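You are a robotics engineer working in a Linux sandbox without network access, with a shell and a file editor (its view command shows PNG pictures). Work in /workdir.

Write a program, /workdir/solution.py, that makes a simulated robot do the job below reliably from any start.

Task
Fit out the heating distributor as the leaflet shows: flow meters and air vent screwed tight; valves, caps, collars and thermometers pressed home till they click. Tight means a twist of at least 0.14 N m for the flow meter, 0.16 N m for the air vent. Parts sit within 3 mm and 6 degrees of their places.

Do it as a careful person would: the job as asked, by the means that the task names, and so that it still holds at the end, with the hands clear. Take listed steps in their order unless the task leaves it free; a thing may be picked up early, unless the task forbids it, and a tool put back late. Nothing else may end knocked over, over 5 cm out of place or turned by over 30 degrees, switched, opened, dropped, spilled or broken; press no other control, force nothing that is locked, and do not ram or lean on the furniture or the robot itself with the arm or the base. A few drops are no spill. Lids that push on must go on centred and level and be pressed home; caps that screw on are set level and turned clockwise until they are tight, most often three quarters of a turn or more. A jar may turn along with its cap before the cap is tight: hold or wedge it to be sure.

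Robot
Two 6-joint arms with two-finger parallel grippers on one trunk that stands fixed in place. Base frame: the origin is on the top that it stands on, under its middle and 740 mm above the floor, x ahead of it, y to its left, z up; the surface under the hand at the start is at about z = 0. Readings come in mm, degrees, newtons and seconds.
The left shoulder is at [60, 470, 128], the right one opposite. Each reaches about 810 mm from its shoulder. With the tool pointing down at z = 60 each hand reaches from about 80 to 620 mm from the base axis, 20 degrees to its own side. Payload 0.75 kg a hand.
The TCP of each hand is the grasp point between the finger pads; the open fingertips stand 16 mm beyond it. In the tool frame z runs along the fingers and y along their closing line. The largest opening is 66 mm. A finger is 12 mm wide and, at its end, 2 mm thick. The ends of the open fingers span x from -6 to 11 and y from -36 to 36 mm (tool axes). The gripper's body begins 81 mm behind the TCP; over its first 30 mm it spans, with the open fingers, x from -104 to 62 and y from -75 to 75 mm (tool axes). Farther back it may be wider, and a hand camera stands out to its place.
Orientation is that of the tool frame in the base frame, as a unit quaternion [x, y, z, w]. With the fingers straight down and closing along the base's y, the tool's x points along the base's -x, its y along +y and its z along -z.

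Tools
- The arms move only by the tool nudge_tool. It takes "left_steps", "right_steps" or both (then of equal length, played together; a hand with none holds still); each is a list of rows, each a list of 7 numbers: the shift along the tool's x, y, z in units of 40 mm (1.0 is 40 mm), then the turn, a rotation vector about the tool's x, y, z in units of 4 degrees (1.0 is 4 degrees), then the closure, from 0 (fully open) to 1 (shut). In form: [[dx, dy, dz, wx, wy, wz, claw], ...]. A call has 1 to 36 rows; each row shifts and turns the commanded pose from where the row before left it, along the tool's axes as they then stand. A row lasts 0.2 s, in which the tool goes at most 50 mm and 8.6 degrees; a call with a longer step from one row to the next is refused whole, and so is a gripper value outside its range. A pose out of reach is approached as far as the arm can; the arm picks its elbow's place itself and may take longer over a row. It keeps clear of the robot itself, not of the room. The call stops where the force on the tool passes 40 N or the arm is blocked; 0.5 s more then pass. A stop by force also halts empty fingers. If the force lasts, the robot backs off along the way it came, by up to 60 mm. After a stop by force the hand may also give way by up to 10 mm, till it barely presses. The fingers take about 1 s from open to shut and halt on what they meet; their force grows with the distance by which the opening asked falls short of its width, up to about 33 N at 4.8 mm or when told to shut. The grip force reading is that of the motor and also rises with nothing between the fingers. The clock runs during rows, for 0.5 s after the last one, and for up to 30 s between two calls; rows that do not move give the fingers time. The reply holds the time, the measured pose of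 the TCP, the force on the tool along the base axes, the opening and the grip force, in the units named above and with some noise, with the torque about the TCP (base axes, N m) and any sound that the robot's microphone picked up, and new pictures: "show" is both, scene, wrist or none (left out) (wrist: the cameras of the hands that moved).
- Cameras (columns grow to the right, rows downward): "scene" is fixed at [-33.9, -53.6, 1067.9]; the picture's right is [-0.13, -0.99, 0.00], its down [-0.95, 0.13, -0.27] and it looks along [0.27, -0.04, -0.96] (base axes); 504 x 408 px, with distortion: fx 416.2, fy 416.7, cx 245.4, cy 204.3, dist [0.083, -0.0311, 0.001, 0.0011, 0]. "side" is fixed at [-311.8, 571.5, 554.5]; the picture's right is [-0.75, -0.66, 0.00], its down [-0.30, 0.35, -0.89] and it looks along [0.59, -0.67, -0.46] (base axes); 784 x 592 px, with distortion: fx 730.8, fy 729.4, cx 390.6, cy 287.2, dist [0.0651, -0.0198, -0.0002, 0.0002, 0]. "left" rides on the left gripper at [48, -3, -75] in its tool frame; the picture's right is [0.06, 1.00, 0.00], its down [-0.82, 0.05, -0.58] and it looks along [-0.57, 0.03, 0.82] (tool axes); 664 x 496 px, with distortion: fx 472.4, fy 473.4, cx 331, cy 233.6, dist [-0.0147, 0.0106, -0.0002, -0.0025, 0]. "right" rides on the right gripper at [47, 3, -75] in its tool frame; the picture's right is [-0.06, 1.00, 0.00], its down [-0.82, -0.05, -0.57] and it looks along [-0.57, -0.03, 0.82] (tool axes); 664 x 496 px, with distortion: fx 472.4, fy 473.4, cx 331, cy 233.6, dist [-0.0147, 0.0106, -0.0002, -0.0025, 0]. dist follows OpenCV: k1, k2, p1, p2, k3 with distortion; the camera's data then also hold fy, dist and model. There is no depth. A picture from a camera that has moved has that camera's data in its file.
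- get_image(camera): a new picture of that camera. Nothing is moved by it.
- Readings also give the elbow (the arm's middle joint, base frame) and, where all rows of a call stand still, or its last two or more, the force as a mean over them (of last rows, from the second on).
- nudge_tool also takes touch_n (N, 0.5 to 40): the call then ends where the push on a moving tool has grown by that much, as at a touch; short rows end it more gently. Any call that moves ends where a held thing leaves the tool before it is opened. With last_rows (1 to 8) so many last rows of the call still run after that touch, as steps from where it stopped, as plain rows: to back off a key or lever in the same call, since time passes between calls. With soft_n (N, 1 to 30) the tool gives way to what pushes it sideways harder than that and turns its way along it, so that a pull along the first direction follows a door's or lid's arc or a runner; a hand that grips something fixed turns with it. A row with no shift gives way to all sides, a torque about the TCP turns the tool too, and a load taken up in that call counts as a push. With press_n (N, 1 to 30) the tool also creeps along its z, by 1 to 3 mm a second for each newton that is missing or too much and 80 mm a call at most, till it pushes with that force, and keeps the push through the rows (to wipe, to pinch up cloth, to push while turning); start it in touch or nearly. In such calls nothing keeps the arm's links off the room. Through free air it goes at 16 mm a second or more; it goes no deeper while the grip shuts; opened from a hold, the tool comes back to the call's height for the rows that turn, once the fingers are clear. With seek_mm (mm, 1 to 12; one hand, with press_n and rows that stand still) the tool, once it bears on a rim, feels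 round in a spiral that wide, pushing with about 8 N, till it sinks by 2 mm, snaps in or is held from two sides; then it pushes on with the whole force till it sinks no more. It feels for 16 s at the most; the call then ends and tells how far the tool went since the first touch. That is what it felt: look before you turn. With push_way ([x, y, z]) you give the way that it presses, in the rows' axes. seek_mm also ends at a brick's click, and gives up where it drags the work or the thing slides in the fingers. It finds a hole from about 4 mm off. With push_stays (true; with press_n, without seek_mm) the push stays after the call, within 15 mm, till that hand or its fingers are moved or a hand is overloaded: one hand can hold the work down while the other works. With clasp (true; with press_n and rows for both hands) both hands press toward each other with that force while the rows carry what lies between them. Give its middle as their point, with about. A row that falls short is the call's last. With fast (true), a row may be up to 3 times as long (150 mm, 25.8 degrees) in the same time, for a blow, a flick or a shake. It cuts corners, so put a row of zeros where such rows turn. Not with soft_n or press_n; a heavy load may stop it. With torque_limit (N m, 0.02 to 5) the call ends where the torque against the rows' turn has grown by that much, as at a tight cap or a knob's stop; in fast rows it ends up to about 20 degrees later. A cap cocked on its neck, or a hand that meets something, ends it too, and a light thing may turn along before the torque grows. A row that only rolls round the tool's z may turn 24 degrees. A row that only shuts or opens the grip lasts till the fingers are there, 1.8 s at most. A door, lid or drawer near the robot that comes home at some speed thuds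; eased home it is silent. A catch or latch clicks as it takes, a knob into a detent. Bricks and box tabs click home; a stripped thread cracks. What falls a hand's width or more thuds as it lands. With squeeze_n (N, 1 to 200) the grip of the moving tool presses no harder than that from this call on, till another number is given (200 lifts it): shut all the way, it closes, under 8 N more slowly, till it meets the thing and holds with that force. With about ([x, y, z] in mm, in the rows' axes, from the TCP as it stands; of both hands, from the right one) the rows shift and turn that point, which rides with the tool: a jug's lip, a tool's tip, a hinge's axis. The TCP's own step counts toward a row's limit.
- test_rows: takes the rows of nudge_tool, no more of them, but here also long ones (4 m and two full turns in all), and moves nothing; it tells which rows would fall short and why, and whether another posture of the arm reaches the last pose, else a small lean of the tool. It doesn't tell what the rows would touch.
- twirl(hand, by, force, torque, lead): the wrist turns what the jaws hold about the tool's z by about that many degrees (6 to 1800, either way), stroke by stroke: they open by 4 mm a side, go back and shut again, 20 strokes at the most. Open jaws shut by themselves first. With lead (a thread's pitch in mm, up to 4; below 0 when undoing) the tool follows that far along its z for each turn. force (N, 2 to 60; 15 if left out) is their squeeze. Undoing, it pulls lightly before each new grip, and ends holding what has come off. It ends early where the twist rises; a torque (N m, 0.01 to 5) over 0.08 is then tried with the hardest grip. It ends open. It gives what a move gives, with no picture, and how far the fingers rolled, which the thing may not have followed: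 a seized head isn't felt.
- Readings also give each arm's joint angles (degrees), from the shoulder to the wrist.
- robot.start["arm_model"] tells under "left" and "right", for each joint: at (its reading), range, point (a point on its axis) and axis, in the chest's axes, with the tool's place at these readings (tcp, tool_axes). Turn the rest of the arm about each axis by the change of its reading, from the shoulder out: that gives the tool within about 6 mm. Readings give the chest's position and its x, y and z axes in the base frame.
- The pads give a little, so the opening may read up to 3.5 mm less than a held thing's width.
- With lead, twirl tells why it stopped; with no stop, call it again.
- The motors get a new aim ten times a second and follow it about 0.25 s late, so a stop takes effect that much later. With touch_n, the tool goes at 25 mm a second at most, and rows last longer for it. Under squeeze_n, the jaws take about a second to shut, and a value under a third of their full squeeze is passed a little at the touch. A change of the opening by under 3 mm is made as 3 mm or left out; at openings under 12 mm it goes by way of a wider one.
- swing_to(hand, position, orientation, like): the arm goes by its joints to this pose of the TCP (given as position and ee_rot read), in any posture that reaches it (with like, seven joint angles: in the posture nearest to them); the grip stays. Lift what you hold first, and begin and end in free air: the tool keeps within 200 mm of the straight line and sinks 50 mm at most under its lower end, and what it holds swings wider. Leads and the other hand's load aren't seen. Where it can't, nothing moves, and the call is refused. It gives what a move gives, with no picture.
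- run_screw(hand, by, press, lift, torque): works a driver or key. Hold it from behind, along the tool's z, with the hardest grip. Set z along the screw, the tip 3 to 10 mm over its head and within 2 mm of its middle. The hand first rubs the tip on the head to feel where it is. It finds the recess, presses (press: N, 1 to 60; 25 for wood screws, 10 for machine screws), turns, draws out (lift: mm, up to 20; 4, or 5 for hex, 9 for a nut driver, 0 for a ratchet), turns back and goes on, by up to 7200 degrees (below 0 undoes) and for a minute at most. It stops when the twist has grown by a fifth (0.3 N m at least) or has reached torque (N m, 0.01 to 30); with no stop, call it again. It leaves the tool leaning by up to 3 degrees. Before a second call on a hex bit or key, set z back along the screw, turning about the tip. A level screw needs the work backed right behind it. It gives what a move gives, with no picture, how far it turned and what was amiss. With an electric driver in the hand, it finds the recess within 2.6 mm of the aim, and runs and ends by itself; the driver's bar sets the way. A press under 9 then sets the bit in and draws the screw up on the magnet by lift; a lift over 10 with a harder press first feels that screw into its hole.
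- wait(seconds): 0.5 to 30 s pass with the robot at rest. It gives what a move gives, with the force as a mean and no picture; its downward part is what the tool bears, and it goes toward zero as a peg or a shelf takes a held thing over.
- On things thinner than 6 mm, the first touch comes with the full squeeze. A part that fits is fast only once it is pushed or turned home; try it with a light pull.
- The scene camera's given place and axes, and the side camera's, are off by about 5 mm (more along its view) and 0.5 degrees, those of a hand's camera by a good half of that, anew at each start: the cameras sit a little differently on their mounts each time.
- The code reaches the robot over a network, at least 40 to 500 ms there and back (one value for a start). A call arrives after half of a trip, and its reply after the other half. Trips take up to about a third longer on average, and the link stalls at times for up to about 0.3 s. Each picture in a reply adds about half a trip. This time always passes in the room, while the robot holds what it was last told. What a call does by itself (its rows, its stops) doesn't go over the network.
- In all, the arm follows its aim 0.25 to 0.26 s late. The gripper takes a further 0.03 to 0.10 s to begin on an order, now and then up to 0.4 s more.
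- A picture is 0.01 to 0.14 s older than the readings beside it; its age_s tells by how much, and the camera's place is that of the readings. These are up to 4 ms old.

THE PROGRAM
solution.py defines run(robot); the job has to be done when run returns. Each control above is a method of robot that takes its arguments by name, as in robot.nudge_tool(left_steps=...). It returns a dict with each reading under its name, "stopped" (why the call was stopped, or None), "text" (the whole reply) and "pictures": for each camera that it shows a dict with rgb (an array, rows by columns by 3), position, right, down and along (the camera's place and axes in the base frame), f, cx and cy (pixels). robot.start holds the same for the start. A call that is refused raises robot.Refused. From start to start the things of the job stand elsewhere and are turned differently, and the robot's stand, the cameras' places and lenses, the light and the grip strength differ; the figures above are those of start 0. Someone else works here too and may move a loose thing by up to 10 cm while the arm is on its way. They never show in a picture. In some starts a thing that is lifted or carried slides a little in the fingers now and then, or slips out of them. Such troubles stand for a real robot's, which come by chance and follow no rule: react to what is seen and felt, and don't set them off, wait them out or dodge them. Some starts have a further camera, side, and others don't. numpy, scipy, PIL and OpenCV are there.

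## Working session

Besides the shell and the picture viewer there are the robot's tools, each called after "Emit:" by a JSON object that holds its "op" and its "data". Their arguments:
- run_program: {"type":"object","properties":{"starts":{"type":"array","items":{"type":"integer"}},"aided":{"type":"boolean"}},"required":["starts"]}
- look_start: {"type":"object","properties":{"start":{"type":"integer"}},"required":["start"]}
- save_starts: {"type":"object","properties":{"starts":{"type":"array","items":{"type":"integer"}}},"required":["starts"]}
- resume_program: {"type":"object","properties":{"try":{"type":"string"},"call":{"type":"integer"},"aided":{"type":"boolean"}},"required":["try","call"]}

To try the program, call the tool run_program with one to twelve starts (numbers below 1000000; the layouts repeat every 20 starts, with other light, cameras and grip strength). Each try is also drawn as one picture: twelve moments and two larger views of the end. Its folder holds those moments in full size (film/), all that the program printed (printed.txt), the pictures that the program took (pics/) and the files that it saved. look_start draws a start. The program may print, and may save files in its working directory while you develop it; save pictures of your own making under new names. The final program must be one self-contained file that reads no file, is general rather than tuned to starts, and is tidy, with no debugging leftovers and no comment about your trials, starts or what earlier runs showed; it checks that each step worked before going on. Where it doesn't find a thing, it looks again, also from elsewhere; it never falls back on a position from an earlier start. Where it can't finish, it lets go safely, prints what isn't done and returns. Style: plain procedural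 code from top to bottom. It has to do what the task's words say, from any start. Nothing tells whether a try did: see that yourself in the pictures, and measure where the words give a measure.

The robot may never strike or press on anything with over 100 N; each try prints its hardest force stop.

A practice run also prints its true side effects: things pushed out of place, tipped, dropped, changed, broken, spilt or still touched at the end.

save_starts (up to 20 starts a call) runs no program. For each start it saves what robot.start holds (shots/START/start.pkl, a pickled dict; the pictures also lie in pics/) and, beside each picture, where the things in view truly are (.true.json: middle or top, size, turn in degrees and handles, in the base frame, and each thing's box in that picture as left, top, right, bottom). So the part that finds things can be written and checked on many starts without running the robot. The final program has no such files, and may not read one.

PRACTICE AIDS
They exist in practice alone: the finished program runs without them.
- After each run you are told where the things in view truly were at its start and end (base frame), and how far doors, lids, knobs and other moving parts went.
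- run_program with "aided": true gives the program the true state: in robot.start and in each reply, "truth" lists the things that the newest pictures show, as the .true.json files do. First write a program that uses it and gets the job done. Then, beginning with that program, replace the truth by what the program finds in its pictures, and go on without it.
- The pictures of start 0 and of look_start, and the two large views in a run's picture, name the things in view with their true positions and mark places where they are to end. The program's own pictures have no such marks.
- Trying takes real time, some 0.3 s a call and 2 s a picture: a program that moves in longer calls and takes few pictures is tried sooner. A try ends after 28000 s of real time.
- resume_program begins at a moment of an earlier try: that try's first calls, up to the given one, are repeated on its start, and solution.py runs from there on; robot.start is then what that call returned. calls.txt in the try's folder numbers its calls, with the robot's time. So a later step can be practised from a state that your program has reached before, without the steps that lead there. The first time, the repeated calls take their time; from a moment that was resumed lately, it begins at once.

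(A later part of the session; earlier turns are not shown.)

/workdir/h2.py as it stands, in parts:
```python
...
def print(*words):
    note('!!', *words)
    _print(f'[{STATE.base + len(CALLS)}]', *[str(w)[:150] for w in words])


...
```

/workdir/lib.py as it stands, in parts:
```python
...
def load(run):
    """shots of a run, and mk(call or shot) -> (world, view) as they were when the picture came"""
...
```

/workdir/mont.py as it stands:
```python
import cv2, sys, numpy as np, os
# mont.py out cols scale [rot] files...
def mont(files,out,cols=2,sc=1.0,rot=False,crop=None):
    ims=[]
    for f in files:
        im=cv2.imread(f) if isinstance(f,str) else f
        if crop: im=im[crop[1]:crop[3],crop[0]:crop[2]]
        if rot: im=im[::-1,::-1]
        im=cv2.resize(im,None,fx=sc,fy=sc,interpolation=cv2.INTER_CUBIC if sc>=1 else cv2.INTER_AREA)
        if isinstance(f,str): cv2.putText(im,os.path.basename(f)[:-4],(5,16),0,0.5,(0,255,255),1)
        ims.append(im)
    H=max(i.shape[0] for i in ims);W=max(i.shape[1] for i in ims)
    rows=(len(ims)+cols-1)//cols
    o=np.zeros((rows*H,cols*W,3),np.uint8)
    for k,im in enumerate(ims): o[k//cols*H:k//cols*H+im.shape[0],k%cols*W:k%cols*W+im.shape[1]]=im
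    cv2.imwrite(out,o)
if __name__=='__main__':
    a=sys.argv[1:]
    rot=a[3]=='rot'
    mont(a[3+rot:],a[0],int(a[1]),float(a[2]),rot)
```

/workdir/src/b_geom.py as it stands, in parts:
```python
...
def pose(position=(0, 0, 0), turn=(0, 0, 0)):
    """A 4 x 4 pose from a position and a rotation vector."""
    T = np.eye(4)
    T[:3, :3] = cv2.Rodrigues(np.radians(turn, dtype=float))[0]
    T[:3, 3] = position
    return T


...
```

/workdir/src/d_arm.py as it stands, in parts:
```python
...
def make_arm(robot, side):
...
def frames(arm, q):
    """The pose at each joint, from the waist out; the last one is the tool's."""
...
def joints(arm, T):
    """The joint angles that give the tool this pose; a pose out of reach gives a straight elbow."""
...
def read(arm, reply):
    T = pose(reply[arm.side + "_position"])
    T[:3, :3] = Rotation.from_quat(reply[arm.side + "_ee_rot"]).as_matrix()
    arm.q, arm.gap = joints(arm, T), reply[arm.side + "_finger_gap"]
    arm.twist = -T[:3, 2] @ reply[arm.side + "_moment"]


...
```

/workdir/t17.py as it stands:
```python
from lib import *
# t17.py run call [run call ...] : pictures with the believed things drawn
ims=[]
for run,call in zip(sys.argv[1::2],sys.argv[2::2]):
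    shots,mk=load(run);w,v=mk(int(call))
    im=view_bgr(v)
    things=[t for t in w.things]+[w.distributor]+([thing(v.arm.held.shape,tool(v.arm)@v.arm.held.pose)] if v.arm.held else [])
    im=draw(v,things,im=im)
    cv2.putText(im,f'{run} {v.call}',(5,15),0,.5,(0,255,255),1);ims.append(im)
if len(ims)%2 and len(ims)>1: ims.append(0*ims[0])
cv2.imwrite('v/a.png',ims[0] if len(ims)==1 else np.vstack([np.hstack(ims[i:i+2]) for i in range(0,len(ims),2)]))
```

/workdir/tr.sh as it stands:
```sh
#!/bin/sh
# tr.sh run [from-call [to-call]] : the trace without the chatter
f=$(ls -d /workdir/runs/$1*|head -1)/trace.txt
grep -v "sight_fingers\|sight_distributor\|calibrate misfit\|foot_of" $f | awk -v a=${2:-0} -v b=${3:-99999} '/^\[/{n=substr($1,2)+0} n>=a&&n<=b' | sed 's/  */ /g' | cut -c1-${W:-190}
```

```bash
cd /workdir && cat > t25.py <<'E'
from lib import *
run=glob.glob(f'runs/{sys.argv[1]}*')[0];C=pickle.load(open(run+'/calls.pkl','rb'));start,_=pickle.load(open(run+'/log.pkl','rb'))
side=sys.argv[4] if len(sys.argv)>4 else 'left'
arm=make_arm(Record(start=start),side);cmd=frames(arm,arm.aim)[-1];prev=None
for n,c in enumerate(C,1):
    rows=c['args'].get(side+'_steps')
    if not rows: continue
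    for r in rows: cmd=cmd@pose(np.array(r[:3])*40,np.array(r[3:6])*4)
    read(arm,c['reply'])
    if c['reply']['stopped']: cmd=frames(arm,arm.q)[-1]
    qc=np.degrees(joints(arm,cmd));q=np.degrees(arm.q)
    if int(sys.argv[2])<=n<=int(sys.argv[3]): print(n,len(rows),'dcmd',qc-prev[0],'dq',q-prev[1],'lag',(qc-q)[[0,1,2,4]],'F',np.array(c['reply'][side+'_contact_force']).round())
    if n==int(sys.argv[2]): print(q)
    prev=qc,q
E
python3 t25.py 019_start8 38 80 | sed 's/  */ /g'
```

```text
38 6 dcmd [ 0.03 2.30 1.02 -1.12 -1.80 1.75] dq [ 0.15 2.24 1.08 -1.18 -2.26 1.96] lag [ -0.01 -0.53 0.13 -0.04] F [ 3.00 -2.00 6.00]
[-46.65 23.76 96.43 -60.19 54.57 -80.15]
39 2 dcmd [ -0.00 0.50 0.00 -0.00 0.00 0.00] dq [ 0.05 0.60 0.10 -0.38 -0.11 0.19] lag [ -0.05 -0.63 0.03 0.07] F [ 0.00 0.00 5.00]
40 2 dcmd [ -0.42 -0.00 0.23 0.00 -0.00 -0.00] dq [ -0.16 0.09 0.07 0.30 -0.08 -0.28] lag [ -0.31 -0.73 0.20 0.15] F [ 1.00 -1.00 4.00]
41 2 dcmd [ -0.15 -0.00 0.07 0.00 -0.00 -0.00] dq [ -0.07 0.00 0.38 -0.29 -0.01 0.12] lag [ -0.40 -0.73 -0.12 0.16] F [ 4.00 -2.00 4.00]
42 2 dcmd [ -0.00 0.01 -0.88 -0.00 -0.00 0.00] dq [ -0.10 0.05 -0.24 0.13 0.08 -0.13] lag [ -0.29 -0.77 -0.76 0.08] F [-10.00 11.00 -1.00]
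43 2 dcmd [ 0.27 0.00 -0.06 -0.00 0.00 0.00] dq [ 0.08 0.14 -0.28 0.14 0.19 0.01] lag [ -0.09 -0.91 -0.54 -0.11] F [ -9.00 9.00 -0.00]
44 2 dcmd [ 0.00 -0.01 0.74 0.00 0.00 -0.00] dq [ -0.01 -0.02 0.08 -0.05 -0.14 0.21] lag [ -0.08 -0.89 0.13 0.03] F [ 1.00 -2.00 4.00]
45 2 dcmd [ 0.00 -0.00 0.09 0.00 0.00 -0.00] dq [ -0.01 0.03 0.20 0.09 0.04 0.08] lag [ -0.07 -0.93 0.01 -0.02] F [ 4.00 -5.00 3.00]
46 2 dcmd [ -0.00 0.01 -0.84 -0.00 -0.00 0.00] dq [ -0.00 -0.01 -0.01 0.08 -0.03 -0.33] lag [ -0.07 -0.91 -0.83 0.01] F [ -7.00 6.00 -2.00]
47 2 dcmd [ -0.00 0.25 0.00 0.00 0.00 0.00] dq [ 0.01 0.02 -0.06 0.02 0.03 -0.03] lag [ -0.08 -0.69 -0.76 -0.01] F [ -4.00 5.00 0.00]
48 3 dcmd [ 0.01 -3.21 -0.03 0.01 0.00 -0.01] dq [ 0.05 -1.30 -0.01 -0.15 -0.02 0.01] lag [ -0.13 -2.59 -0.78 0.01] F [ -1.00 -1.00 -9.00]
49 3 dcmd [ -0.00 2.55 0.02 -0.00 -0.00 0.01] dq [ -0.02 0.51 -0.16 0.22 0.04 0.21] lag [ -0.11 -0.56 -0.59 -0.04] F [-10.00 9.00 -1.00]
50 2 dcmd [ -0.00 0.31 0.01 -0.00 -0.00 0.00] dq [ 0.01 0.35 -0.03 -0.36 -0.06 0.06] lag [ -0.12 -0.60 -0.56 0.02] F [ -5.00 7.00 2.00]
51 2 dcmd [ 0.07 -0.01 0.86 -0.00 0.00 -0.00] dq [ 0.01 -0.02 0.39 -0.09 -0.19 -0.13] lag [ -0.06 -0.58 -0.09 0.21] F [ 4.00 -2.00 5.00]
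52 2 dcmd [ 0.03 0.01 -0.77 0.00 -0.00 0.00] dq [ -0.04 0.03 -0.11 0.28 0.03 -0.20] lag [ 0.02 -0.61 -0.75 0.19] F [-10.00 9.00 -0.00]
53 2 dcmd [ 0.00 0.00 -0.10 0.00 -0.00 0.00] dq [ 0.06 0.05 -0.02 -0.21 0.07 0.28] lag [ -0.04 -0.65 -0.83 0.12] F [-10.00 9.00 -1.00]
54 2 dcmd [ 0.03 0.00 -0.04 0.00 0.00 0.00] dq [ -0.05 -0.04 -0.06 0.16 -0.11 -0.26] lag [ 0.04 -0.62 -0.81 0.23] F [-10.00 10.00 -2.00]
55 2 dcmd [ -0.00 0.25 0.00 0.00 -0.00 0.00] dq [ 0.01 0.20 -0.10 0.06 0.09 0.15] lag [ 0.03 -0.58 -0.71 0.13] F [ -9.00 8.00 0.00]
56 2 dcmd [ -0.00 0.24 0.00 -0.00 -0.00 0.00] dq [ 0.01 0.14 -0.03 -0.01 -0.03 -0.10] lag [ 0.01 -0.47 -0.67 0.16] F [ -5.00 5.00 1.00]
57 2 dcmd [ -0.00 0.24 0.00 0.00 -0.00 0.00] dq [ 0.04 0.10 -0.02 0.07 0.02 -0.09] lag [ -0.02 -0.33 -0.64 0.15] F [ -6.00 8.00 2.00]
58 2 dcmd [ -0.00 0.25 0.00 0.00 -0.00 0.00] dq [ -0.02 0.01 0.01 -0.02 -0.02 0.01] lag [ -0.00 -0.09 -0.65 0.17] F [ -9.00 8.00 2.00]
59 3 dcmd [ 0.01 -3.14 -0.04 -0.00 0.01 -0.01] dq [ 0.04 -0.52 -0.09 0.02 0.19 0.06] lag [ -0.03 -2.71 -0.60 -0.01] F [ 5.00 -4.00 -7.00]
60 2 dcmd [ -0.25 -0.00 0.97 0.00 -0.00 -0.00] dq [ -0.07 -0.15 0.28 -0.24 -0.21 0.17] lag [ -0.21 -2.56 0.09 0.20] F [ 10.00 -10.00 -3.00]
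61 2 dcmd [ -0.00 -0.00 0.22 -0.00 0.00 -0.00] dq [ 0.04 0.05 0.20 0.05 0.16 -0.06] lag [ -0.25 -2.61 0.11 0.05] F [ 11.00 -11.00 -4.00]
62 2 dcmd [ 0.00 0.00 -0.76 0.00 -0.00 0.00] dq [ -0.01 -0.07 -0.05 0.24 -0.04 -0.24] lag [ -0.24 -2.54 -0.60 0.09] F [ -2.00 1.00 -9.00]
63 2 dcmd [ -0.05 0.00 -0.10 0.00 -0.00 -0.00] dq [ -0.05 -0.05 -0.09 0.17 -0.04 -0.20] lag [ -0.24 -2.49 -0.61 0.13] F [ -1.00 1.00 -8.00]
64 2 dcmd [ -0.05 0.00 -0.05 0.00 -0.00 -0.00] dq [ -0.03 -0.01 -0.06 -0.44 -0.03 0.10] lag [ -0.25 -2.48 -0.60 0.16] F [ 3.00 -2.00 -6.00]
65 2 dcmd [ 0.28 -0.00 0.86 -0.00 0.00 0.00] dq [ -0.03 0.03 -0.01 0.25 0.05 0.04] lag [ 0.05 -2.52 0.27 0.11] F [ 11.00 -12.00 -4.00]
66 2 dcmd [ 0.06 -0.00 0.08 -0.00 0.00 0.00] dq [ 0.06 -0.06 0.36 -0.09 -0.03 0.26] lag [ 0.06 -2.46 -0.02 0.15] F [ 10.00 -12.00 -2.00]
67 2 dcmd [ -0.01 2.04 0.01 0.00 -0.00 0.00] dq [ 0.05 0.02 0.10 0.09 -0.08 -0.10] lag [ 0.00 -0.43 -0.10 0.23] F [ -4.00 3.00 2.00]
68 2 dcmd [ -0.00 0.25 0.00 0.00 -0.00 -0.00] dq [ -0.03 0.17 -0.09 0.20 0.06 -0.19] lag [ 0.03 -0.36 -0.01 0.17] F [ -2.00 2.00 5.00]
69 2 dcmd [ -0.00 0.25 0.00 0.00 0.00 -0.00] dq [ 0.10 0.06 0.05 -0.32 0.08 0.07] lag [ -0.06 -0.17 -0.06 0.09] F [ -4.00 4.00 6.00]
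70 3 dcmd [ 0.00 -3.02 -0.00 -0.02 0.00 0.01] dq [ 0.05 -0.45 0.03 0.03 0.09 0.36] lag [ -0.11 -2.74 -0.09 -0.01] F [ 8.00 -10.00 -5.00]
71 2 dcmd [ -0.45 0.01 -1.13 0.01 -0.00 -0.00] dq [ -0.38 -0.22 -0.35 0.06 -0.05 -0.18] lag [ -0.19 -2.51 -0.86 0.04] F [ 1.00 2.00 -9.00]
72 2 dcmd [ 0.29 0.00 -0.08 -0.00 0.00 0.00] dq [ -0.00 -0.05 -0.16 -0.07 -0.00 0.06] lag [ 0.11 -2.46 -0.78 0.05] F [ -2.00 0.00 -8.00]
73 2 dcmd [ 0.11 -0.01 0.79 -0.00 0.00 0.00] dq [ 0.04 -0.00 -0.06 0.22 0.06 -0.17] lag [ 0.19 -2.46 0.07 -0.01] F [ 10.00 -12.00 -3.00]
74 2 dcmd [ 0.04 -0.00 0.06 -0.00 0.00 0.00] dq [ 0.06 -0.06 0.14 -0.16 -0.13 0.09] lag [ 0.17 -2.41 -0.02 0.12] F [ 10.00 -11.00 -3.00]
75 2 dcmd [ -0.00 -0.00 0.04 -0.00 0.00 -0.00] dq [ 0.01 0.01 -0.04 0.11 0.10 -0.12] lag [ 0.15 -2.41 0.06 0.02] F [ 8.00 -11.00 -2.00]
76 2 dcmd [ -0.01 2.44 0.01 0.00 0.00 -0.00] dq [ 0.09 0.30 0.33 -0.54 -0.00 0.37] lag [ 0.05 -0.27 -0.26 0.03] F [ 2.00 -2.00 6.00]
77 2 dcmd [ 0.00 0.26 0.00 0.00 0.00 -0.00] dq [ 0.02 0.21 0.06 0.00 -0.22 -0.04] lag [ 0.03 -0.23 -0.32 0.25] F [ 2.00 -1.00 5.00]
78 2 dcmd [ 0.00 0.24 0.00 0.00 -0.00 -0.00] dq [ 0.01 0.40 -0.05 0.37 0.05 -0.08] lag [ 0.02 -0.38 -0.27 0.20] F [ -4.00 4.00 3.00]
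79 2 dcmd [ -0.00 0.25 0.00 0.00 0.00 -0.00] dq [ 0.00 0.08 -0.04 -0.10 0.00 -0.27] lag [ 0.02 -0.21 -0.23 0.19] F [ -4.00 5.00 5.00]
80 3 dcmd [ 0.01 -3.12 0.00 -0.03 0.00 0.02] dq [ 0.01 -0.50 0.05 -0.06 0.04 0.12] lag [ 0.02 -2.83 -0.28 0.16] F [ 4.00 -5.00 -8.00]
```

```bash
cd /workdir && grep -h " lower " runs/019*/trace.txt | grep -v valve | sed 's/  */ /g' | cut -d' ' -f1,4- | sort -s -k2,2 | cut -c1-140; ./tr.sh 019_start13 1085 1120 | grep -v "^ "; awk '/^\[/{n=substr($1,2)+0} n>=1176&&n<=1186' runs/019_start13/trace.txt | sed 's/  */ /g' | cut -c1-150 | uniq
```

```text
[1287 blue thermometer False foot [0.0 0.1 88.0] rest 79 q [-63.0 13.0 100.0 2.0 46.0 8.0] true blue th [246.0, 100.0, 103.0] 2
[1319 blue thermometer True foot [0.1 0.4 80.5] rest 79 q [-64.0 13.0 102.0 3.0 44.0 8.0] true blue th [246.0, 101.0, 96.0] 1
[1489 blue thermometer False foot [-0.1 -0.4 88.5] rest 79 q [-63.0 23.0 84.0 1.0 53.0 -3.0] true blue th [277.0, 51.0, 104.0] 2
[1533 blue thermometer False foot [-0.1 -0.2 88.5] rest 79 q [-63.0 23.0 84.0 0.0 53.0 -4.0] true blue th [278.0, 51.0, 104.0] 2
[1650 blue thermometer False foot [-0.3 -0.7 88.0] rest 79 q [-66.0 23.0 85.0 7.0 52.0 -9.0] true blue th [277.0, 51.0, 104.0] 2
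[1701 blue thermometer False foot [-1.1 0.5 87.8] rest 79 q [-65.0 23.0 85.0 6.0 53.0 -9.0] true blue th [277.0, 52.0, 103.0] 1
[1790 blue thermometer False foot [-0.3 -0.2 87.5] rest 79 q [-64.0 24.0 84.0 4.0 53.0 -7.0] true blue th [277.0, 51.0, 103.0] 2
[1973 blue thermometer False foot [-0.5 0.4 88.3] rest 79 q [-64.0 24.0 83.0 4.0 53.0 -6.0] true blue th [277.0, 51.0, 104.0] 1
[2086 blue thermometer False foot [-0.5 -0.2 87.3] rest 79 q [-64.0 26.0 80.0 2.0 58.0 -4.0] true blue th [277.0, 51.0, 103.0] 1
[2108 blue thermometer False foot [-0.6 0.3 88.3] rest 79 q [-64.0 26.0 80.0 2.0 59.0 -5.0] true blue th [277.0, 51.0, 104.0] 1
[2381 blue thermometer False foot [-1.0 0.7 86.4] rest 79 q [-64.0 24.0 84.0 3.0 53.0 -6.0] true blue th [277.0, 52.0, 102.0] 1
[1180 blue thermometer False foot [-0.0 -0.1 87.8] rest 79 q [-56.0 10.0 102.0 -0.0 54.0 3.0] true blue th [272.0, 160.0, 103.0] 1
[1247 blue thermometer False foot [-0.1 0.2 87.8] rest 79 q [-55.0 9.0 103.0 -1.0 53.0 4.0] true blue th [273.0, 160.0, 103.0] 1
[1271 blue thermometer False foot [-0.6 0.8 88.1] rest 79 q [-56.0 9.0 103.0 1.0 52.0 2.0] true blue th [272.0, 160.0, 103.0] 1
[1325 blue thermometer False foot [-0.2 -0.1 87.9] rest 79 q [-55.0 9.0 102.0 -2.0 54.0 4.0] true blue th [273.0, 160.0, 103.0] 2
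[1392 blue thermometer False foot [-0.2 0.1 86.6] rest 79 q [-55.0 9.0 103.0 -2.0 53.0 4.0] true blue th [273.0, 160.0, 102.0] 1
[1420 blue thermometer False foot [-0.4 0.4 87.7] rest 79 q [-55.0 9.0 103.0 -1.0 53.0 3.0] true blue th [273.0, 160.0, 103.0] 1
[1490 blue thermometer False foot [-0.4 0.3 88.1] rest 79 q [-56.0 9.0 103.0 1.0 53.0 2.0] true blue th [272.0, 160.0, 103.0] 1
[1520 blue thermometer False foot [-0.3 0.4 88.0] rest 79 q [-56.0 9.0 102.0 0.0 54.0 3.0] true blue th [273.0, 160.0, 103.0] 1
[1562 blue thermometer False foot [-0.2 0.6 87.3] rest 79 q [-56.0 10.0 102.0 1.0 54.0 2.0] true blue th [273.0, 160.0, 103.0] 2
[1652 blue thermometer False foot [0.2 -0.0 87.9] rest 79 q [-56.0 12.0 97.0 -0.0 61.0 3.0] true blue th [272.0, 160.0, 103.0] 1
[1710 blue thermometer False foot [-0.1 0.8 88.0] rest 79 q [-56.0 12.0 98.0 -0.0 61.0 4.0] true blue th [272.0, 160.0, 103.0] 0
[1771 blue thermometer False foot [-0.1 0.1 87.8] rest 79 q [-55.0 12.0 98.0 -1.0 60.0 4.0] true blue th [273.0, 160.0, 103.0] 1
[1806 blue thermometer False foot [-0.2 0.2 88.1] rest 79 q [-56.0 12.0 98.0 -1.0 59.0 4.0] true blue th [272.0, 160.0, 103.0] 1
[1877 blue thermometer False foot [-0.1 0.1 87.9] rest 79 q [-56.0 12.0 99.0 -1.0 59.0 4.0] true blue th [273.0, 160.0, 103.0] 1
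[1237 blue thermometer False foot [-0.1 -0.1 88.1] rest 79 q [-61.0 17.0 91.0 1.0 55.0 -1.0] true blue th [278.0, 105.0, 104.0] 1
[1260 blue thermometer False foot [-0.4 -0.1 84.7] rest 79 q [-60.0 18.0 92.0 -0.0 54.0 -1.0] true blue th [278.0, 105.0, 101.0] 1
[1320 blue thermometer False foot [-1.1 1.1 86.0] rest 79 q [-60.0 17.0 91.0 -1.0 55.0 -1.0] true blue th [278.0, 106.0, 102.0] 1
[1459 blue thermometer True foot [-0.4 -0.1 79.9] rest 79 q [-60.0 21.0 88.0 -1.0 60.0 -1.0] true blue th [278.0, 105.0, 96.0] 1
[1478 blue thermometer False foot [0.2 0.1 87.5] rest 79 q [-62.0 15.0 96.0 -1.0 52.0 0.0] true blue th [248.0, 98.0, 103.0] 1
[1579 blue thermometer False foot [0.0 -0.1 88.1] rest 79 q [-62.0 14.0 97.0 -1.0 51.0 0.0] true blue th [248.0, 98.0, 104.0] 1
[1676 blue thermometer False foot [-0.7 1.6 86.3] rest 79 q [-63.0 14.0 98.0 -0.0 51.0 0.0] true blue th [247.0, 99.0, 102.0] 3
[1746 blue thermometer False foot [-0.2 0.6 86.9] rest 79 q [-63.0 17.0 93.0 1.0 58.0 -2.0] true blue th [248.0, 98.0, 102.0] 1
[1781 blue thermometer False foot [-0.0 0.3 88.5] rest 79 q [-63.0 18.0 91.0 0.0 60.0 -2.0] true blue th [248.0, 98.0, 104.0] 1
[1851 blue thermometer False foot [0.6 0.3 83.9] rest 79 q [-63.0 18.0 92.0 1.0 58.0 -2.0] true blue th [248.0, 98.0, 100.0] 1
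[1982 blue thermometer False foot [0.3 -0.1 87.6] rest 79 q [-63.0 17.0 93.0 -1.0 57.0 0.0] true blue th [248.0, 98.0, 103.0] 2
[1996 blue thermometer False foot [0.2 0.1 87.2] rest 79 q [-62.0 17.0 93.0 -1.0 57.0 0.0] true blue th [248.0, 98.0, 103.0] 2
[2083 blue thermometer False foot [-0.1 0.1 86.0] rest 79 q [-63.0 17.0 93.0 -0.0 57.0 -1.0] true blue th [248.0, 99.0, 101.0] 1
[2141 blue thermometer False foot [0.3 -0.1 87.3] rest 79 q [-63.0 17.0 92.0 -0.0 58.0 -1.0] true blue th [248.0, 98.0, 103.0] 2
[2194 blue thermometer False foot [0.8 -0.1 88.4] rest 79 q [-63.0 17.0 92.0 -0.0 59.0 -1.0] true blue th [248.0, 98.0, 104.0] 2
[1092 blue thermometer False foot [-0.1 -0.3 88.0] rest 79 q [-58.0 17.0 93.0 -2.0 53.0 5.0] true blue th [280.0, 106.0, 103.0] 2
[1135 blue thermometer False foot [-0.2 0.6 82.6] rest 79 q [-57.0 17.0 94.0 -2.0 52.0 5.0] true blue th [280.0, 107.0, 98.0] 1
[1225 blue thermometer False foot [-1.0 2.4 83.0] rest 79 q [-58.0 19.0 91.0 -1.0 57.0 5.0] true blue th [280.0, 107.0, 97.0] 3
[1281 blue thermometer False foot [-0.0 0.1 87.8] rest 79 q [-58.0 19.0 89.0 -1.0 59.0 4.0] true blue th [280.0, 106.0, 103.0] 1
[1361 blue thermometer True foot [-0.3 0.8 80.3] rest 79 q [-58.0 19.0 92.0 -2.0 56.0 4.0] true blue th [280.0, 107.0, 96.0] 2
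[1357 red thermometer True foot [-0.3 -1.0 81.1] rest 79 q [60.0 48.0 46.0 0.0 64.0 2.0] true red the [357.0, 50.0, 98.0] 3
[1116 red thermometer False foot [0.4 -0.6 84.7] rest 79 q [59.0 50.0 48.0 16.0 49.0 155.0] true red the [360.0, 106.0, 100.0] 1
[1138 red thermometer False foot [-0.4 0.3 87.1] rest 79 q [60.0 56.0 32.0 11.0 65.0 160.0] true red the [358.0, 106.0, 102.0] 1
[1146 red thermometer False foot [-0.5 -0.2 88.7] rest 79 q [60.0 57.0 31.0 10.0 66.0 159.0] true red the [358.0, 106.0, 104.0] 1
[1087 1863s] lower cap True foot [0.1 0.4 88.5] rest 87 q [-65.0 34.0 72.0 -2.0 54.0 4.0] true valve c [277.0, -7.0, 102.0] 1
[1087 1863s] relax from [274.6 -12.7 96.7] F [2.2, -7.4, 6.0]
[1090 1867s] ## mark 1090 cap
[1093 1884s] refit distributor [311.0 50.0 1.3] q 0.53 c 0.86 
[1093 1884s] refit cap [272.3 -6.8 100.5 79.0 0.2] q 0.57 c 0.71 true valve c [276.0, -8.0, 100.0] 0
[1093 1884s] check_seat off [0.1 -0.0 -0.0 -0.2 0.0]
[1095 1888s] come_down right err [-0.9 -1.4 4.0 0.4 -0.2 0.1] q [66.0 32.0 70.0 -1.0 59.0 -3.0]
[1096 1889s] push 5 -> tip [270.7 -9.3 113.2] tilt 16.8 F [0.9, 2.8, 10.7]
[1097 1890s] push 9 -> tip [270.6 -9.9 112.9] tilt 16.6 F [1.8, 4.3, 16.5]
[1098 1892s] * snap 
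[1098 1892s] push 13 -> tip [270.3 -10.4 112.2] tilt 16.5 F [1.1, 4.6, 15.1]
[1098 1892s] relax from [274.4 -1.5 115.1] F [1.1, 4.6, 15.1]
[1100 1894s] ## mark 1100 red thermometer
[1100 1894s] choose red thermometer [395.5 -185.9 23.1 154.9 0.3] cost 3.5 right {'lean': 55, 'spin': np.float64(80.39493082692206), 'station': None, 'lift': 0, 'width': np.float64(35.8), 'g
[1101 1899s] choose red thermometer [394.3 -187.4 23.4 166.9 0.2] cost 3.5 right {'lean': 55, 'spin': np.float64(80.39493082692206), 'station': None, 'lift': 0, 'width': np.float64(35.8), 'g
[1102 1913s] refit red thermometer [395.0 -187.1 22.2 127.5 0.1] q 0.72 c 0.89 true red the [400.0, -187.0, 23.0] 0
[1106 1919s] take gap 34.0 held [16.6 0.0 18.1 179.9 125.2]
[1108 1929s] refit red thermometer [351.1 161.1 140.0 157.0 0.3] q 0.57 c 0.79 true red the [355.0, 160.0, 139.0] 0
[1108 1929s] sight_held [16.2 0.1 17.6 180.0 125.0]
[1108 1929s] refit distributor [311.0 50.0 1.3] q 0.00 c 0.00 
[1108 1929s] refit distributor [311.0 50.0 1.3] q 0.00 c 0.00 
[1108 1929s] advance raised Setback('the distributor is not where it was')
[1108 1929s] !! Setback: the distributor is not where it was
[1108 1929s] relax from [352.5 169.8 153.6] F [2.1, 1.2, 5.7]
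[1113 1949s] ## mark 1113 red thermometer
[1116 1971s] refit red thermometer [350.4 160.6 136.8 106.5 1.7] q 0.59 c 0.79 true red the [354.0, 160.0, 136.0] 2
[1116 1971s] sight_held [18.9 0.0 17.9 180.0 123.6]
[1116 1971s] refit distributor [310.4 49.5 1.4] q 0.00 c 0.00 
[1116 1971s] refit distributor [310.4 49.5 1.4] q 0.00 c 0.00 
[1116 1971s] advance raised Setback('the distributor is not where it was')
[1116 1971s] !! Setback: the distributor is not where it was
[1116 1971s] relax from [351.8 170.6 152.8] F [0.6, 0.3, 4.3]
[1176 2170s] foot_of [-0.1 -0.0 96.9] F [-1.2, 4.2, 1.7]
[1177 2172s] foot_of [-0.4 -0.0 94.7] F [-2.5, 3.3, 1.1]
[1178 2172s] foot_of [-0.7 0.2 91.8] F [-2.9, 5.6, -0.4]
[1179 2174s] foot_of [-0.5 0.4 90.9] F [-0.9, 2.0, 3.3]
[1179 2174s] sink blue thermometer True foot [-0.5, 0.38, 90.86] Fz 3.3
[1179 2174s] foot_of [-0.5 0.4 90.9] F [-0.9, 2.0, 3.3]
[1180 2175s] foot_of [-0.0 -0.1 87.8] F [0.9, 2.5, 13.4]
[1180 2175s] lower blue thermometer False foot [-0.0 -0.1 87.8] rest 79 q [-56.0 10.0 102.0 -0.0 54.0 3.0] true blue th [272.0, 160.0, 103.0] 1
[1180 2175s] relax from [271.7 154.5 112.1] F [0.9, 2.5, 13.4]
[1181 2176s] foot_of [-0.2 0.1 88.9] F [-5.3, 8.6, -6.6]
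[1183 2180s] refit blue thermometer [267.0 162.3 135.3 -58.6 1.2] q 0.65 c 0.46 true blue th [272.0, 161.0, 134.0] 1
[1183 2180s] sight_held [9.0 -0.1 22.7 178.9 164.1]
[1183 2180s] refit distributor [310.7 49.9 1.4] q 0.57 c 0.73 
[1184 2182s] foot_of [-0.7 -0.9 104.9] F [0.7, -0.6, 6.3]
[1185 2184s] foot_of [-1.9 -0.6 97.4] F [-0.8, 0.3, 4.7]
[1186 2185s] foot_of [0.1 -0.7 97.7] F [-6.9, 8.7, -3.0]
```

```bash
cd /workdir && W=230 ./tr.sh 019_start8 186 191 | grep -v "^ "; W=230 ./tr.sh 019_start8 1150 1167 | grep -v "^ ";  W=230 ./tr.sh 019_start13 40 48 | grep -v "^ "; echo; ./tr.sh 019_start5 1459 1520 | grep -v "^ " | cut -c1-130; echo; ./tr.sh 019_start12 1357 1373 | grep -v "^ "| cut -c1-130
```

```text
[186 518s] choose valve insert [360.6 355.4 16.0 129.7 81.3] cost 2.0 left {'lean': 40, 'spin': 0, 'station': None, 'lift': 0, 'width': np.float64(22.9), 'gap': np.float64(36.9)} -> (-56, 270)
[187 532s] refit valve insert [360.6 354.9 16.4 129.4 81.0] q 0.54 c 0.88 true valve i [359.0, 358.0, 15.0] 81
[191 539s] take gap 22.4 held [11.1 0.0 18.0 -179.8 140.1]
[191 539s] advance raised Setback('no free way')
[191 539s] !! Setback: no free way
[191 539s] relax from [354.6 362.3 39.2] F [0.0, -0.7, -10.7]
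[1150 1787s] push 5 -> tip [258.2 -15.5 113.6] tilt 17.0 F [-0.9, 1.2, 8.5]
[1151 1788s] push 9 -> tip [258.2 -15.0 113.4] tilt 17.3 F [5.1, -10.7, 17.7]
[1152 1790s] push 13 -> tip [258.4 -14.9 112.9] tilt 17.1 F [2.4, -7.3, 19.5]
[1153 1791s] push 17 -> tip [257.9 -13.9 112.6] tilt 17.0 F [5.5, -12.0, 25.4]
[1154 1792s] * snap 
[1154 1792s] push 21 -> tip [258.0 -13.9 112.2] tilt 17.0 F [2.4, -9.1, 23.9]
[1154 1792s] relax from [261.8 -23.0 115.2] F [2.4, -9.1, 23.9]
[1156 1795s] ## mark 1156 cap
[1156 1795s] choose cap [260.5 404.9 17.7 153.6 0.4] cost 0.8 left {'lean': 25, 'spin': 270, 'station': None, 'lift': 0, 'width': np.float64(32.4), 'gap': np.float64(46.4)} -> (-56, 280)
[1157 1801s] choose cap [260.2 405.0 17.9 129.7 0.4] cost 0.8 left {'lean': 25, 'spin': 270, 'station': None, 'lift': 0, 'width': np.float64(32.4), 'gap': np.float64(46.4)} -> (-56, 280)
[1157 1801s] take raised Setback('no free way')
[1157 1801s] advance raised Setback('no free way')
[1157 1801s] !! Setback: no free way
[1157 1801s] relax from [229.8 415.7 110.1] F [10.7, -4.5, 0.9]
[1165 1846s] survey_tray left [328.8 325.5 -0.9]
[1165 1846s] ## mark 1165 cap
[1165 1846s] choose cap [260.4 404.8 18.0 136.9 0.5] cost 0.8 left {'lean': 25, 'spin': 60, 'station': None, 'lift': 0, 'width': np.float64(32.4), 'gap': np.float64(46.4)} -> (-56, 280)
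[1166 1854s] choose cap [260.4 405.1 18.2 130.2 0.5] cost 0.8 left {'lean': 25, 'spin': 60, 'station': None, 'lift': 0, 'width': np.float64(32.4), 'gap': np.float64(46.4)} -> (-56, 280)
[1166 1854s] take raised Setback('no free way')
[1166 1854s] advance raised Setback('no free way')
[1166 1854s] !! Setback: no free way
[1166 1854s] relax from [230.8 412.4 108.6] F [1.0, -1.2, 5.6]
[42 321s] ## mark 42 valve insert
[42 321s] choose valve insert [370.8 410.6 16.0 139.2 81.0] cost 1.8 left {'lean': 40, 'spin': 0, 'station': None, 'lift': 0, 'width': np.float64(22.9), 'gap': np.float64(36.9)} -> (-56, 270)
[43 328s] choose valve insert [370.9 411.9 16.1 138.9 81.3] cost 2.0 left {'lean': 40, 'spin': 0, 'station': None, 'lift': 0, 'width': np.float64(22.9), 'gap': np.float64(36.9)} -> (-56, 270)
[44 348s] refit valve insert [370.8 411.3 16.6 138.6 80.7] q 0.51 c 0.87 true valve i [375.0, 412.0, 16.0] 81
[48 354s] take gap 23.5 held [12.5 0.0 18.3 179.9 139.7]
[48 354s] advance raised Setback('no free way')
[48 354s] !! Setback: no free way
[48 354s] relax from [363.7 417.5 40.4] F [1.1, -1.5, -9.3]

[1459 2939s] lower blue thermometer True foot [-0.4 -0.1 79.9] rest 79 q [-60.0 21.0 88.0 -1.0 60.0 -1.0] true blue th [278.0, 105
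[1459 2939s] relax from [275.0 100.4 103.5] F [5.7, -11.4, 18.5]
[1462 2943s] ## mark 1462 blue thermometer
[1463 2946s] refit distributor [312.6 -6.2 0.4] q 0.50 c 0.88 
[1463 2946s] refit blue thermometer [272.2 105.5 96.8 -12.4 0.5] q 0.76 c 0.86 true blue th [278.0, 105.0, 96.0] 1
[1463 2946s] check_seat off [0.3 -0.0 1.3 0.1 0.5]
[1465 2951s] come_down left err [1.0 -1.0 7.7 -0.8 -0.4 -0.1] q [-60.0 19.0 86.0 -0.0 61.0 -1.0]
[1466 2952s] push 5 -> tip [272.3 104.9 112.1] tilt 9.7 F [2.7, -5.5, 18.7]
[1467 2954s] push 9 -> tip [272.2 104.7 111.9] tilt 9.8 F [0.4, 0.8, 18.3]
[1468 2955s] push 13 -> tip [272.1 105.0 111.2] tilt 9.7 F [4.7, -7.5, 25.3]
[1469 2957s] push 17 -> tip [271.3 105.8 109.8] tilt 9.5 F [7.3, -10.7, 25.5]
[1470 2958s] push 21 -> tip [271.3 105.7 109.7] tilt 9.5 F [4.0, -2.6, 21.5]
[1471 2960s] * None stopped in row 3 (left hand): the force on the tool passed its limit at 40 N (the readings are from after the 
[1471 2960s] push 25 -> tip [271.7 106.1 109.9] tilt 9.5 F [-1.8, 1.6, 0.8]
[1471 2960s] relax from [276.7 97.3 111.6] F [-1.8, 1.6, 0.8]
[1473 2963s] advance raised Setback('the blue thermometer did not click')
[1473 2963s] !! Setback: the blue thermometer did not click
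[1473 2963s] relax from [276.6 97.5 158.6] F [8.2, -14.2, 2.1]
[1481 2999s] survey_tray left [321.7 315.8 0.4]
[1481 2999s] ## mark 1481 blue thermometer
[1482 3005s] refit distributor [312.6 -5.6 0.2] q 0.50 c 0.87 
[1482 3005s] refit blue thermometer [272.0 106.9 94.6 89.2 0.6] q 0.75 c 0.87 true blue th [278.0, 105.0, 94.0] 2
[1482 3005s] check_seat off [-0.1 0.7 -0.9 -0.6 0.0]
[1484 3010s] come_down left err [0.6 -0.7 4.7 -0.8 -0.1 -0.2] q [-60.0 20.0 87.0 -0.0 60.0 -1.0]
[1485 3012s] push 5 -> tip [272.9 106.2 109.8] tilt 10.0 F [2.5, -1.6, 12.7]
[1486 3013s] push 9 -> tip [272.9 106.2 109.7] tilt 9.9 F [5.7, -7.6, 19.5]
[1487 3014s] push 13 -> tip [272.7 106.2 109.5] tilt 9.9 F [6.6, -11.6, 24.9]
[1488 3016s] push 17 -> tip [272.7 106.2 109.4] tilt 10.0 F [5.1, -9.0, 22.7]
[1489 3017s] push 21 -> tip [272.7 106.2 109.3] tilt 9.8 F [2.5, -6.1, 19.6]
[1490 3019s] push 25 -> tip [272.7 106.4 109.3] tilt 9.9 F [7.4, -11.9, 28.8]
[1491 3020s] push 29 -> tip [272.6 106.4 109.2] tilt 9.8 F [9.6, -16.1, 31.6]
[1492 3022s] * None stopped in row 3 (left hand): the force on the tool passed its limit at 40 N (the readings are from after the 
[1492 3022s] push 33 -> tip [273.1 106.8 109.6] tilt 10.0 F [-1.7, 2.4, 0.1]
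[1492 3022s] relax from [278.2 98.1 111.4] F [-1.7, 2.4, 0.1]
[1494 3025s] advance raised Setback('the blue thermometer did not click')
[1494 3025s] !! Setback: the blue thermometer did not click
[1494 3025s] relax from [277.3 98.4 158.7] F [5.8, -9.8, -3.0]
[1502 3058s] survey_tray left [321.5 315.7 0.4]
[1502 3058s] ## mark 1502 blue thermometer
[1503 3064s] refit distributor [312.8 -5.5 0.3] q 0.51 c 0.89 
[1503 3064s] refit blue thermometer [271.9 107.0 94.3 88.5 0.7] q 0.72 c 0.89 true blue th [278.0, 105.0, 93.0] 2
[1503 3064s] check_seat off [-0.3 0.8 -1.2 -0.7 0.0]
[1505 3069s] come_down left err [-0.9 -0.4 6.9 -0.7 -0.2 -0.0] q [-60.0 19.0 87.0 -0.0 61.0 -1.0]
[1506 3070s] push 5 -> tip [271.0 106.9 109.2] tilt 9.2 F [-0.1, 0.1, 12.3]
[1507 3072s] push 9 -> tip [271.1 106.7 109.0] tilt 9.3 F [1.1, -3.7, 18.0]
[1508 3073s] push 13 -> tip [271.0 107.2 108.7] tilt 9.4 F [6.6, -10.6, 25.1]
[1509 3075s] push 17 -> tip [270.8 107.2 108.5] tilt 9.3 F [7.2, -11.1, 28.5]
[1510 3076s] * snap 
[1510 3076s] push 21 -> tip [270.6 107.1 107.9] tilt 9.3 F [4.2, -6.3, 22.3]
[1510 3076s] relax from [275.7 98.3 109.5] F [4.2, -6.3, 22.3]
[1512 3080s] relax from [276.2 98.9 157.7] F [5.8, -11.5, 0.3]

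[1357 2583s] lower red thermometer True foot [-0.3 -1.0 81.1] rest 79 q [60.0 48.0 46.0 0.0 64.0 2.0] true red the [357.0, 50.0, 9
[1357 2583s] relax from [360.4 55.8 108.1] F [3.2, 7.7, 12.9]
[1360 2587s] ## mark 1360 red thermometer
[1363 2605s] refit distributor [315.4 -60.2 -0.8] q 0.49 c 0.68 
[1363 2605s] refit red thermometer [356.8 49.8 97.7 -82.0 1.6] q 0.72 c 0.84 true red the [357.0, 50.0, 98.0] 3
[1363 2605s] check_seat off [-0.0 -1.4 2.2 1.6 0.2]
[1365 2610s] come_down left err [1.1 -0.1 6.6 -0.4 -0.3 0.0] q [-55.0 32.0 69.0 1.0 60.0 -2.0]
[1366 2611s] push 5 -> tip [358.3 52.0 112.5] tilt 16.8 F [4.7, -2.4, 16.4]
[1367 2612s] push 9 -> tip [358.0 52.7 111.9] tilt 16.7 F [2.4, -2.6, 16.8]
[1368 2613s] push 13 -> tip [357.8 52.9 111.6] tilt 16.7 F [2.9, -3.9, 19.8]
[1369 2614s] push 17 -> tip [357.8 52.9 111.4] tilt 16.7 F [7.9, -8.6, 22.8]
[1370 2615s] push 21 -> tip [357.9 53.3 111.2] tilt 16.7 F [4.9, -5.5, 25.1]
[1371 2616s] * None stopped in row 3 (left hand): the force on the tool passed its limit at 40 N (the readings are from after the 
[1371 2616s] push 25 -> tip [358.1 53.4 111.6] tilt 16.6 F [-0.5, -1.0, 2.6]
[1371 2616s] relax from [363.8 45.4 114.5] F [-0.5, -1.0, 2.6]
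[1373 2619s] advance raised Setback('the red thermometer did not click')
[1373 2619s] !! Setback: the red thermometer did not click
[1373 2619s] !! the red thermometer could not be fitted
[1373 2619s] ## mark 1373 blue thermometer
[1373 2619s] choose blue thermometer [397.1 265.7 23.6 173.4 0.5] cost 0.3 left {'lean': 20, 'spin': np.float64(300.9520292890827)
```

```bash
cd /workdir && ./tr.sh 019_start12 914 925 | grep -v "^ " | cut -c1-150; ./tr.sh 019_start12 1085 1140 | grep -v "^ " | cut -c1-150; python3 t17.py 019_start12 922 1101
```

```text
[914 1398s] sink valve insert True foot [-0.51, 0.71, 84.84] Fz 5.8
[916 1400s] lower valve insert True foot [-0.6 0.2 74.4] rest 74 q [-70.0 54.0 37.0 0.0 65.0 -0.0] true valve i [275.0, -117.0, 90.0] 1
[916 1400s] relax from [277.2 -124.3 97.3] F [-0.1, -0.3, 5.7]
[919 1404s] ## mark 919 valve insert
[922 1420s] refit distributor [315.2 -61.3 -0.9] q 0.55 c 0.74 
[922 1420s] refit valve insert [274.5 -116.6 91.2 155.2 0.1] q 0.24 c 0.78 true valve i [275.0, -116.0, 90.0] 0
[922 1420s] check_seat raised Setback('the valve insert is not in its seat')
[922 1420s] come_down raised Setback('the valve insert is not in its seat')
[922 1420s] advance raised Setback('the valve insert is not in its seat')
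[922 1420s] !! Setback: the valve insert is not in its seat
[922 1420s] relax from [283.1 -107.4 153.7] F [-0.8, -1.6, 2.7]
[1092 1979s] sink cap True foot [1.22, 0.76, 102.1] Fz 0.8
[1095 1983s] lower cap True foot [-0.5 0.7 86.8] rest 87 q [-68.0 43.0 57.0 -0.0 59.0 1.0] true valve c [276.0, -60.0, 100.0] 0
[1095 1983s] relax from [277.6 -66.1 95.2] F [2.1, -9.4, 9.9]
[1098 1987s] ## mark 1098 cap
[1101 2003s] refit distributor [315.3 -61.3 -1.0] q 0.55 c 0.85 
[1101 2003s] refit cap [275.3 -60.6 100.4 53.2 0.2] q 0.58 c 0.28 true valve c [276.0, -60.0, 100.0] 0
[1101 2003s] check_seat raised Setback('the cap is not in its seat')
[1101 2003s] come_down raised Setback('the cap is not in its seat')
[1101 2003s] advance raised Setback('the cap is not in its seat')
[1101 2003s] !! Setback: the cap is not in its seat
[1101 2003s] relax from [283.8 -54.9 161.6] F [-0.7, -4.0, 1.1]
[1110 2046s] survey_tray left [327.0 264.7 1.0]
[1110 2046s] ## mark 1110 cap
[1110 2046s] choose cap [248.4 153.1 16.8 32.9 0.3] cost 0.6 left {'lean': 20, 'spin': 270, 'station': None, 'lift': 0, 'width': np.float64(32.4), 'ga
[1111 2055s] choose cap [248.4 153.4 17.8 22.3 0.4] cost 0.6 left {'lean': 20, 'spin': 270, 'station': None, 'lift': 0, 'width': np.float64(32.4), 'ga
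[1112 2065s] refit cap [248.8 153.2 17.8 1.8 0.3] q 0.51 c 0.97 true valve c [250.0, 154.0, 18.0] 0
[1116 2071s] take gap 31.4 held [4.5 0.0 11.1 -179.5 160.0]
[1117 2077s] refit cap [273.1 -61.8 151.1 64.1 0.8] q 0.46 c 0.63 true valve c [273.0, -62.0, 151.0] 1
[1117 2077s] sight_held [4.0 0.1 10.9 -179.7 160.2]
[1117 2077s] refit distributor [315.7 -61.3 -0.8] q 0.38 c 0.36 
[1118 2080s] aside (1.2, 0)
[1129 2090s] * snap 
[1131 2093s] * None stopped in row 2 (left hand): the force on the tool passed its limit at 40 N (the readings are from after the stop); the commanded
[1131 2093s] advance raised Setback('the arm was stopped: stopped in row 2 (left hand): the force on the tool passed its limit a
[1131 2093s] !! Setback: the arm was stopped: stopped in row 2 (left hand): the force on the tool passed its limit at 40 N (the readings are from afte
[1131 2093s] relax from [279.0 -68.6 119.9] F [-1.5, 4.0, -2.7]
[1136 2111s] ## mark 1136 cap
[1139 2130s] refit cap [268.7 -62.1 147.3 -60.8 5.3] q 0.45 c 0.65 true valve c [268.0, -62.0, 147.0] 5
[1139 2130s] sight_held [3.7 0.1 9.6 179.6 155.2]
[1139 2130s] refit distributor [315.7 -61.0 -0.7] q 0.32 c 0.27 
[1139 2130s] refit distributor [315.6 -61.1 -0.7] q 0.33 c 0.24 
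[1139 2130s] advance raised Setback('the distributor is not where it was')
[1139 2130s] !! Setback: the distributor is not where it was
[1139 2130s] relax from [270.4 -67.8 141.6] F [2.6, -5.1, 6.2]
```

View /workdir/v/a.png

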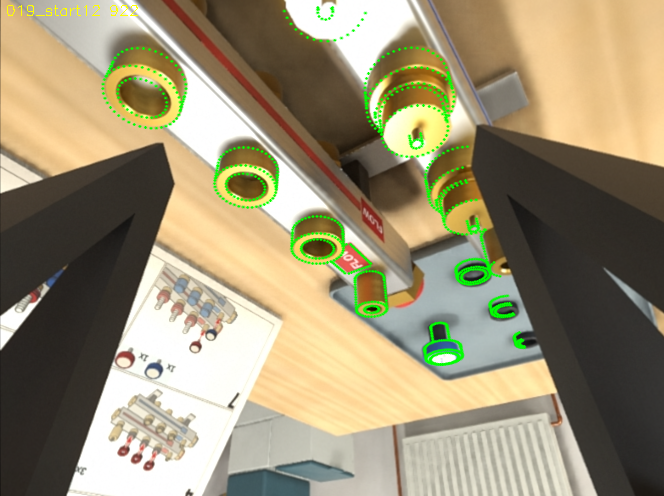

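```bash
cd /workdir && cat t17.py; grep -h "push\|snap" runs/019*/trace.txt | awk '/snap/{s=1;next} s&&/push/{print $4; s=0}' | sort -n | uniq -c | tr '\n' ';'; echo; for f in runs/019*/trace.txt; do awk '/## mark/{n=$5$6} /snap/{s=1;next} s&&/push/{printf "%s:%s ", substr(n,1,4),$4; s=0} END{print ""}' $f; done
```

```text
from lib import *
# t17.py run call [run call ...] : pictures with the believed things drawn
ims=[]
for run,call in zip(sys.argv[1::2],sys.argv[2::2]):
    shots,mk=load(run);w,v=mk(int(call))
    im=view_bgr(v)
    things=[t for t in w.things]+[w.distributor]+([thing(v.arm.held.shape,tool(v.arm)@v.arm.held.pose)] if v.arm.held else [])
    im=draw(v,things,im=im)
    cv2.putText(im,f'{run} {v.call}',(5,15),0,.5,(0,255,255),1);ims.append(im)
if len(ims)%2 and len(ims)>1: ims.append(0*ims[0])
cv2.imwrite('v/a.png',ims[0] if len(ims)==1 else np.vstack([np.hstack(ims[i:i+2]) for i in range(0,len(ims),2)]))
      4 5;      9 9;      8 13;      6 17;      8 21;      1 25;      1 29;
275v:5 537v:13 736v:21 791c:17 1031:17 1144:17 1322:21 
223v:9 772v:13 1018:9 1360:5 
189v:9 715v:13 925v:13 977c:21 1034:21 1090:13 
306v:13 486v:25 678v:9 760c:13 820c:9 1045:9 1502:21 
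165v:17 397v:5 1001:21 1066:13 1146:21 1242:9 
211v:21 501v:5 711v:9 760c:17 888c:17 995c:9 1364:29 
```

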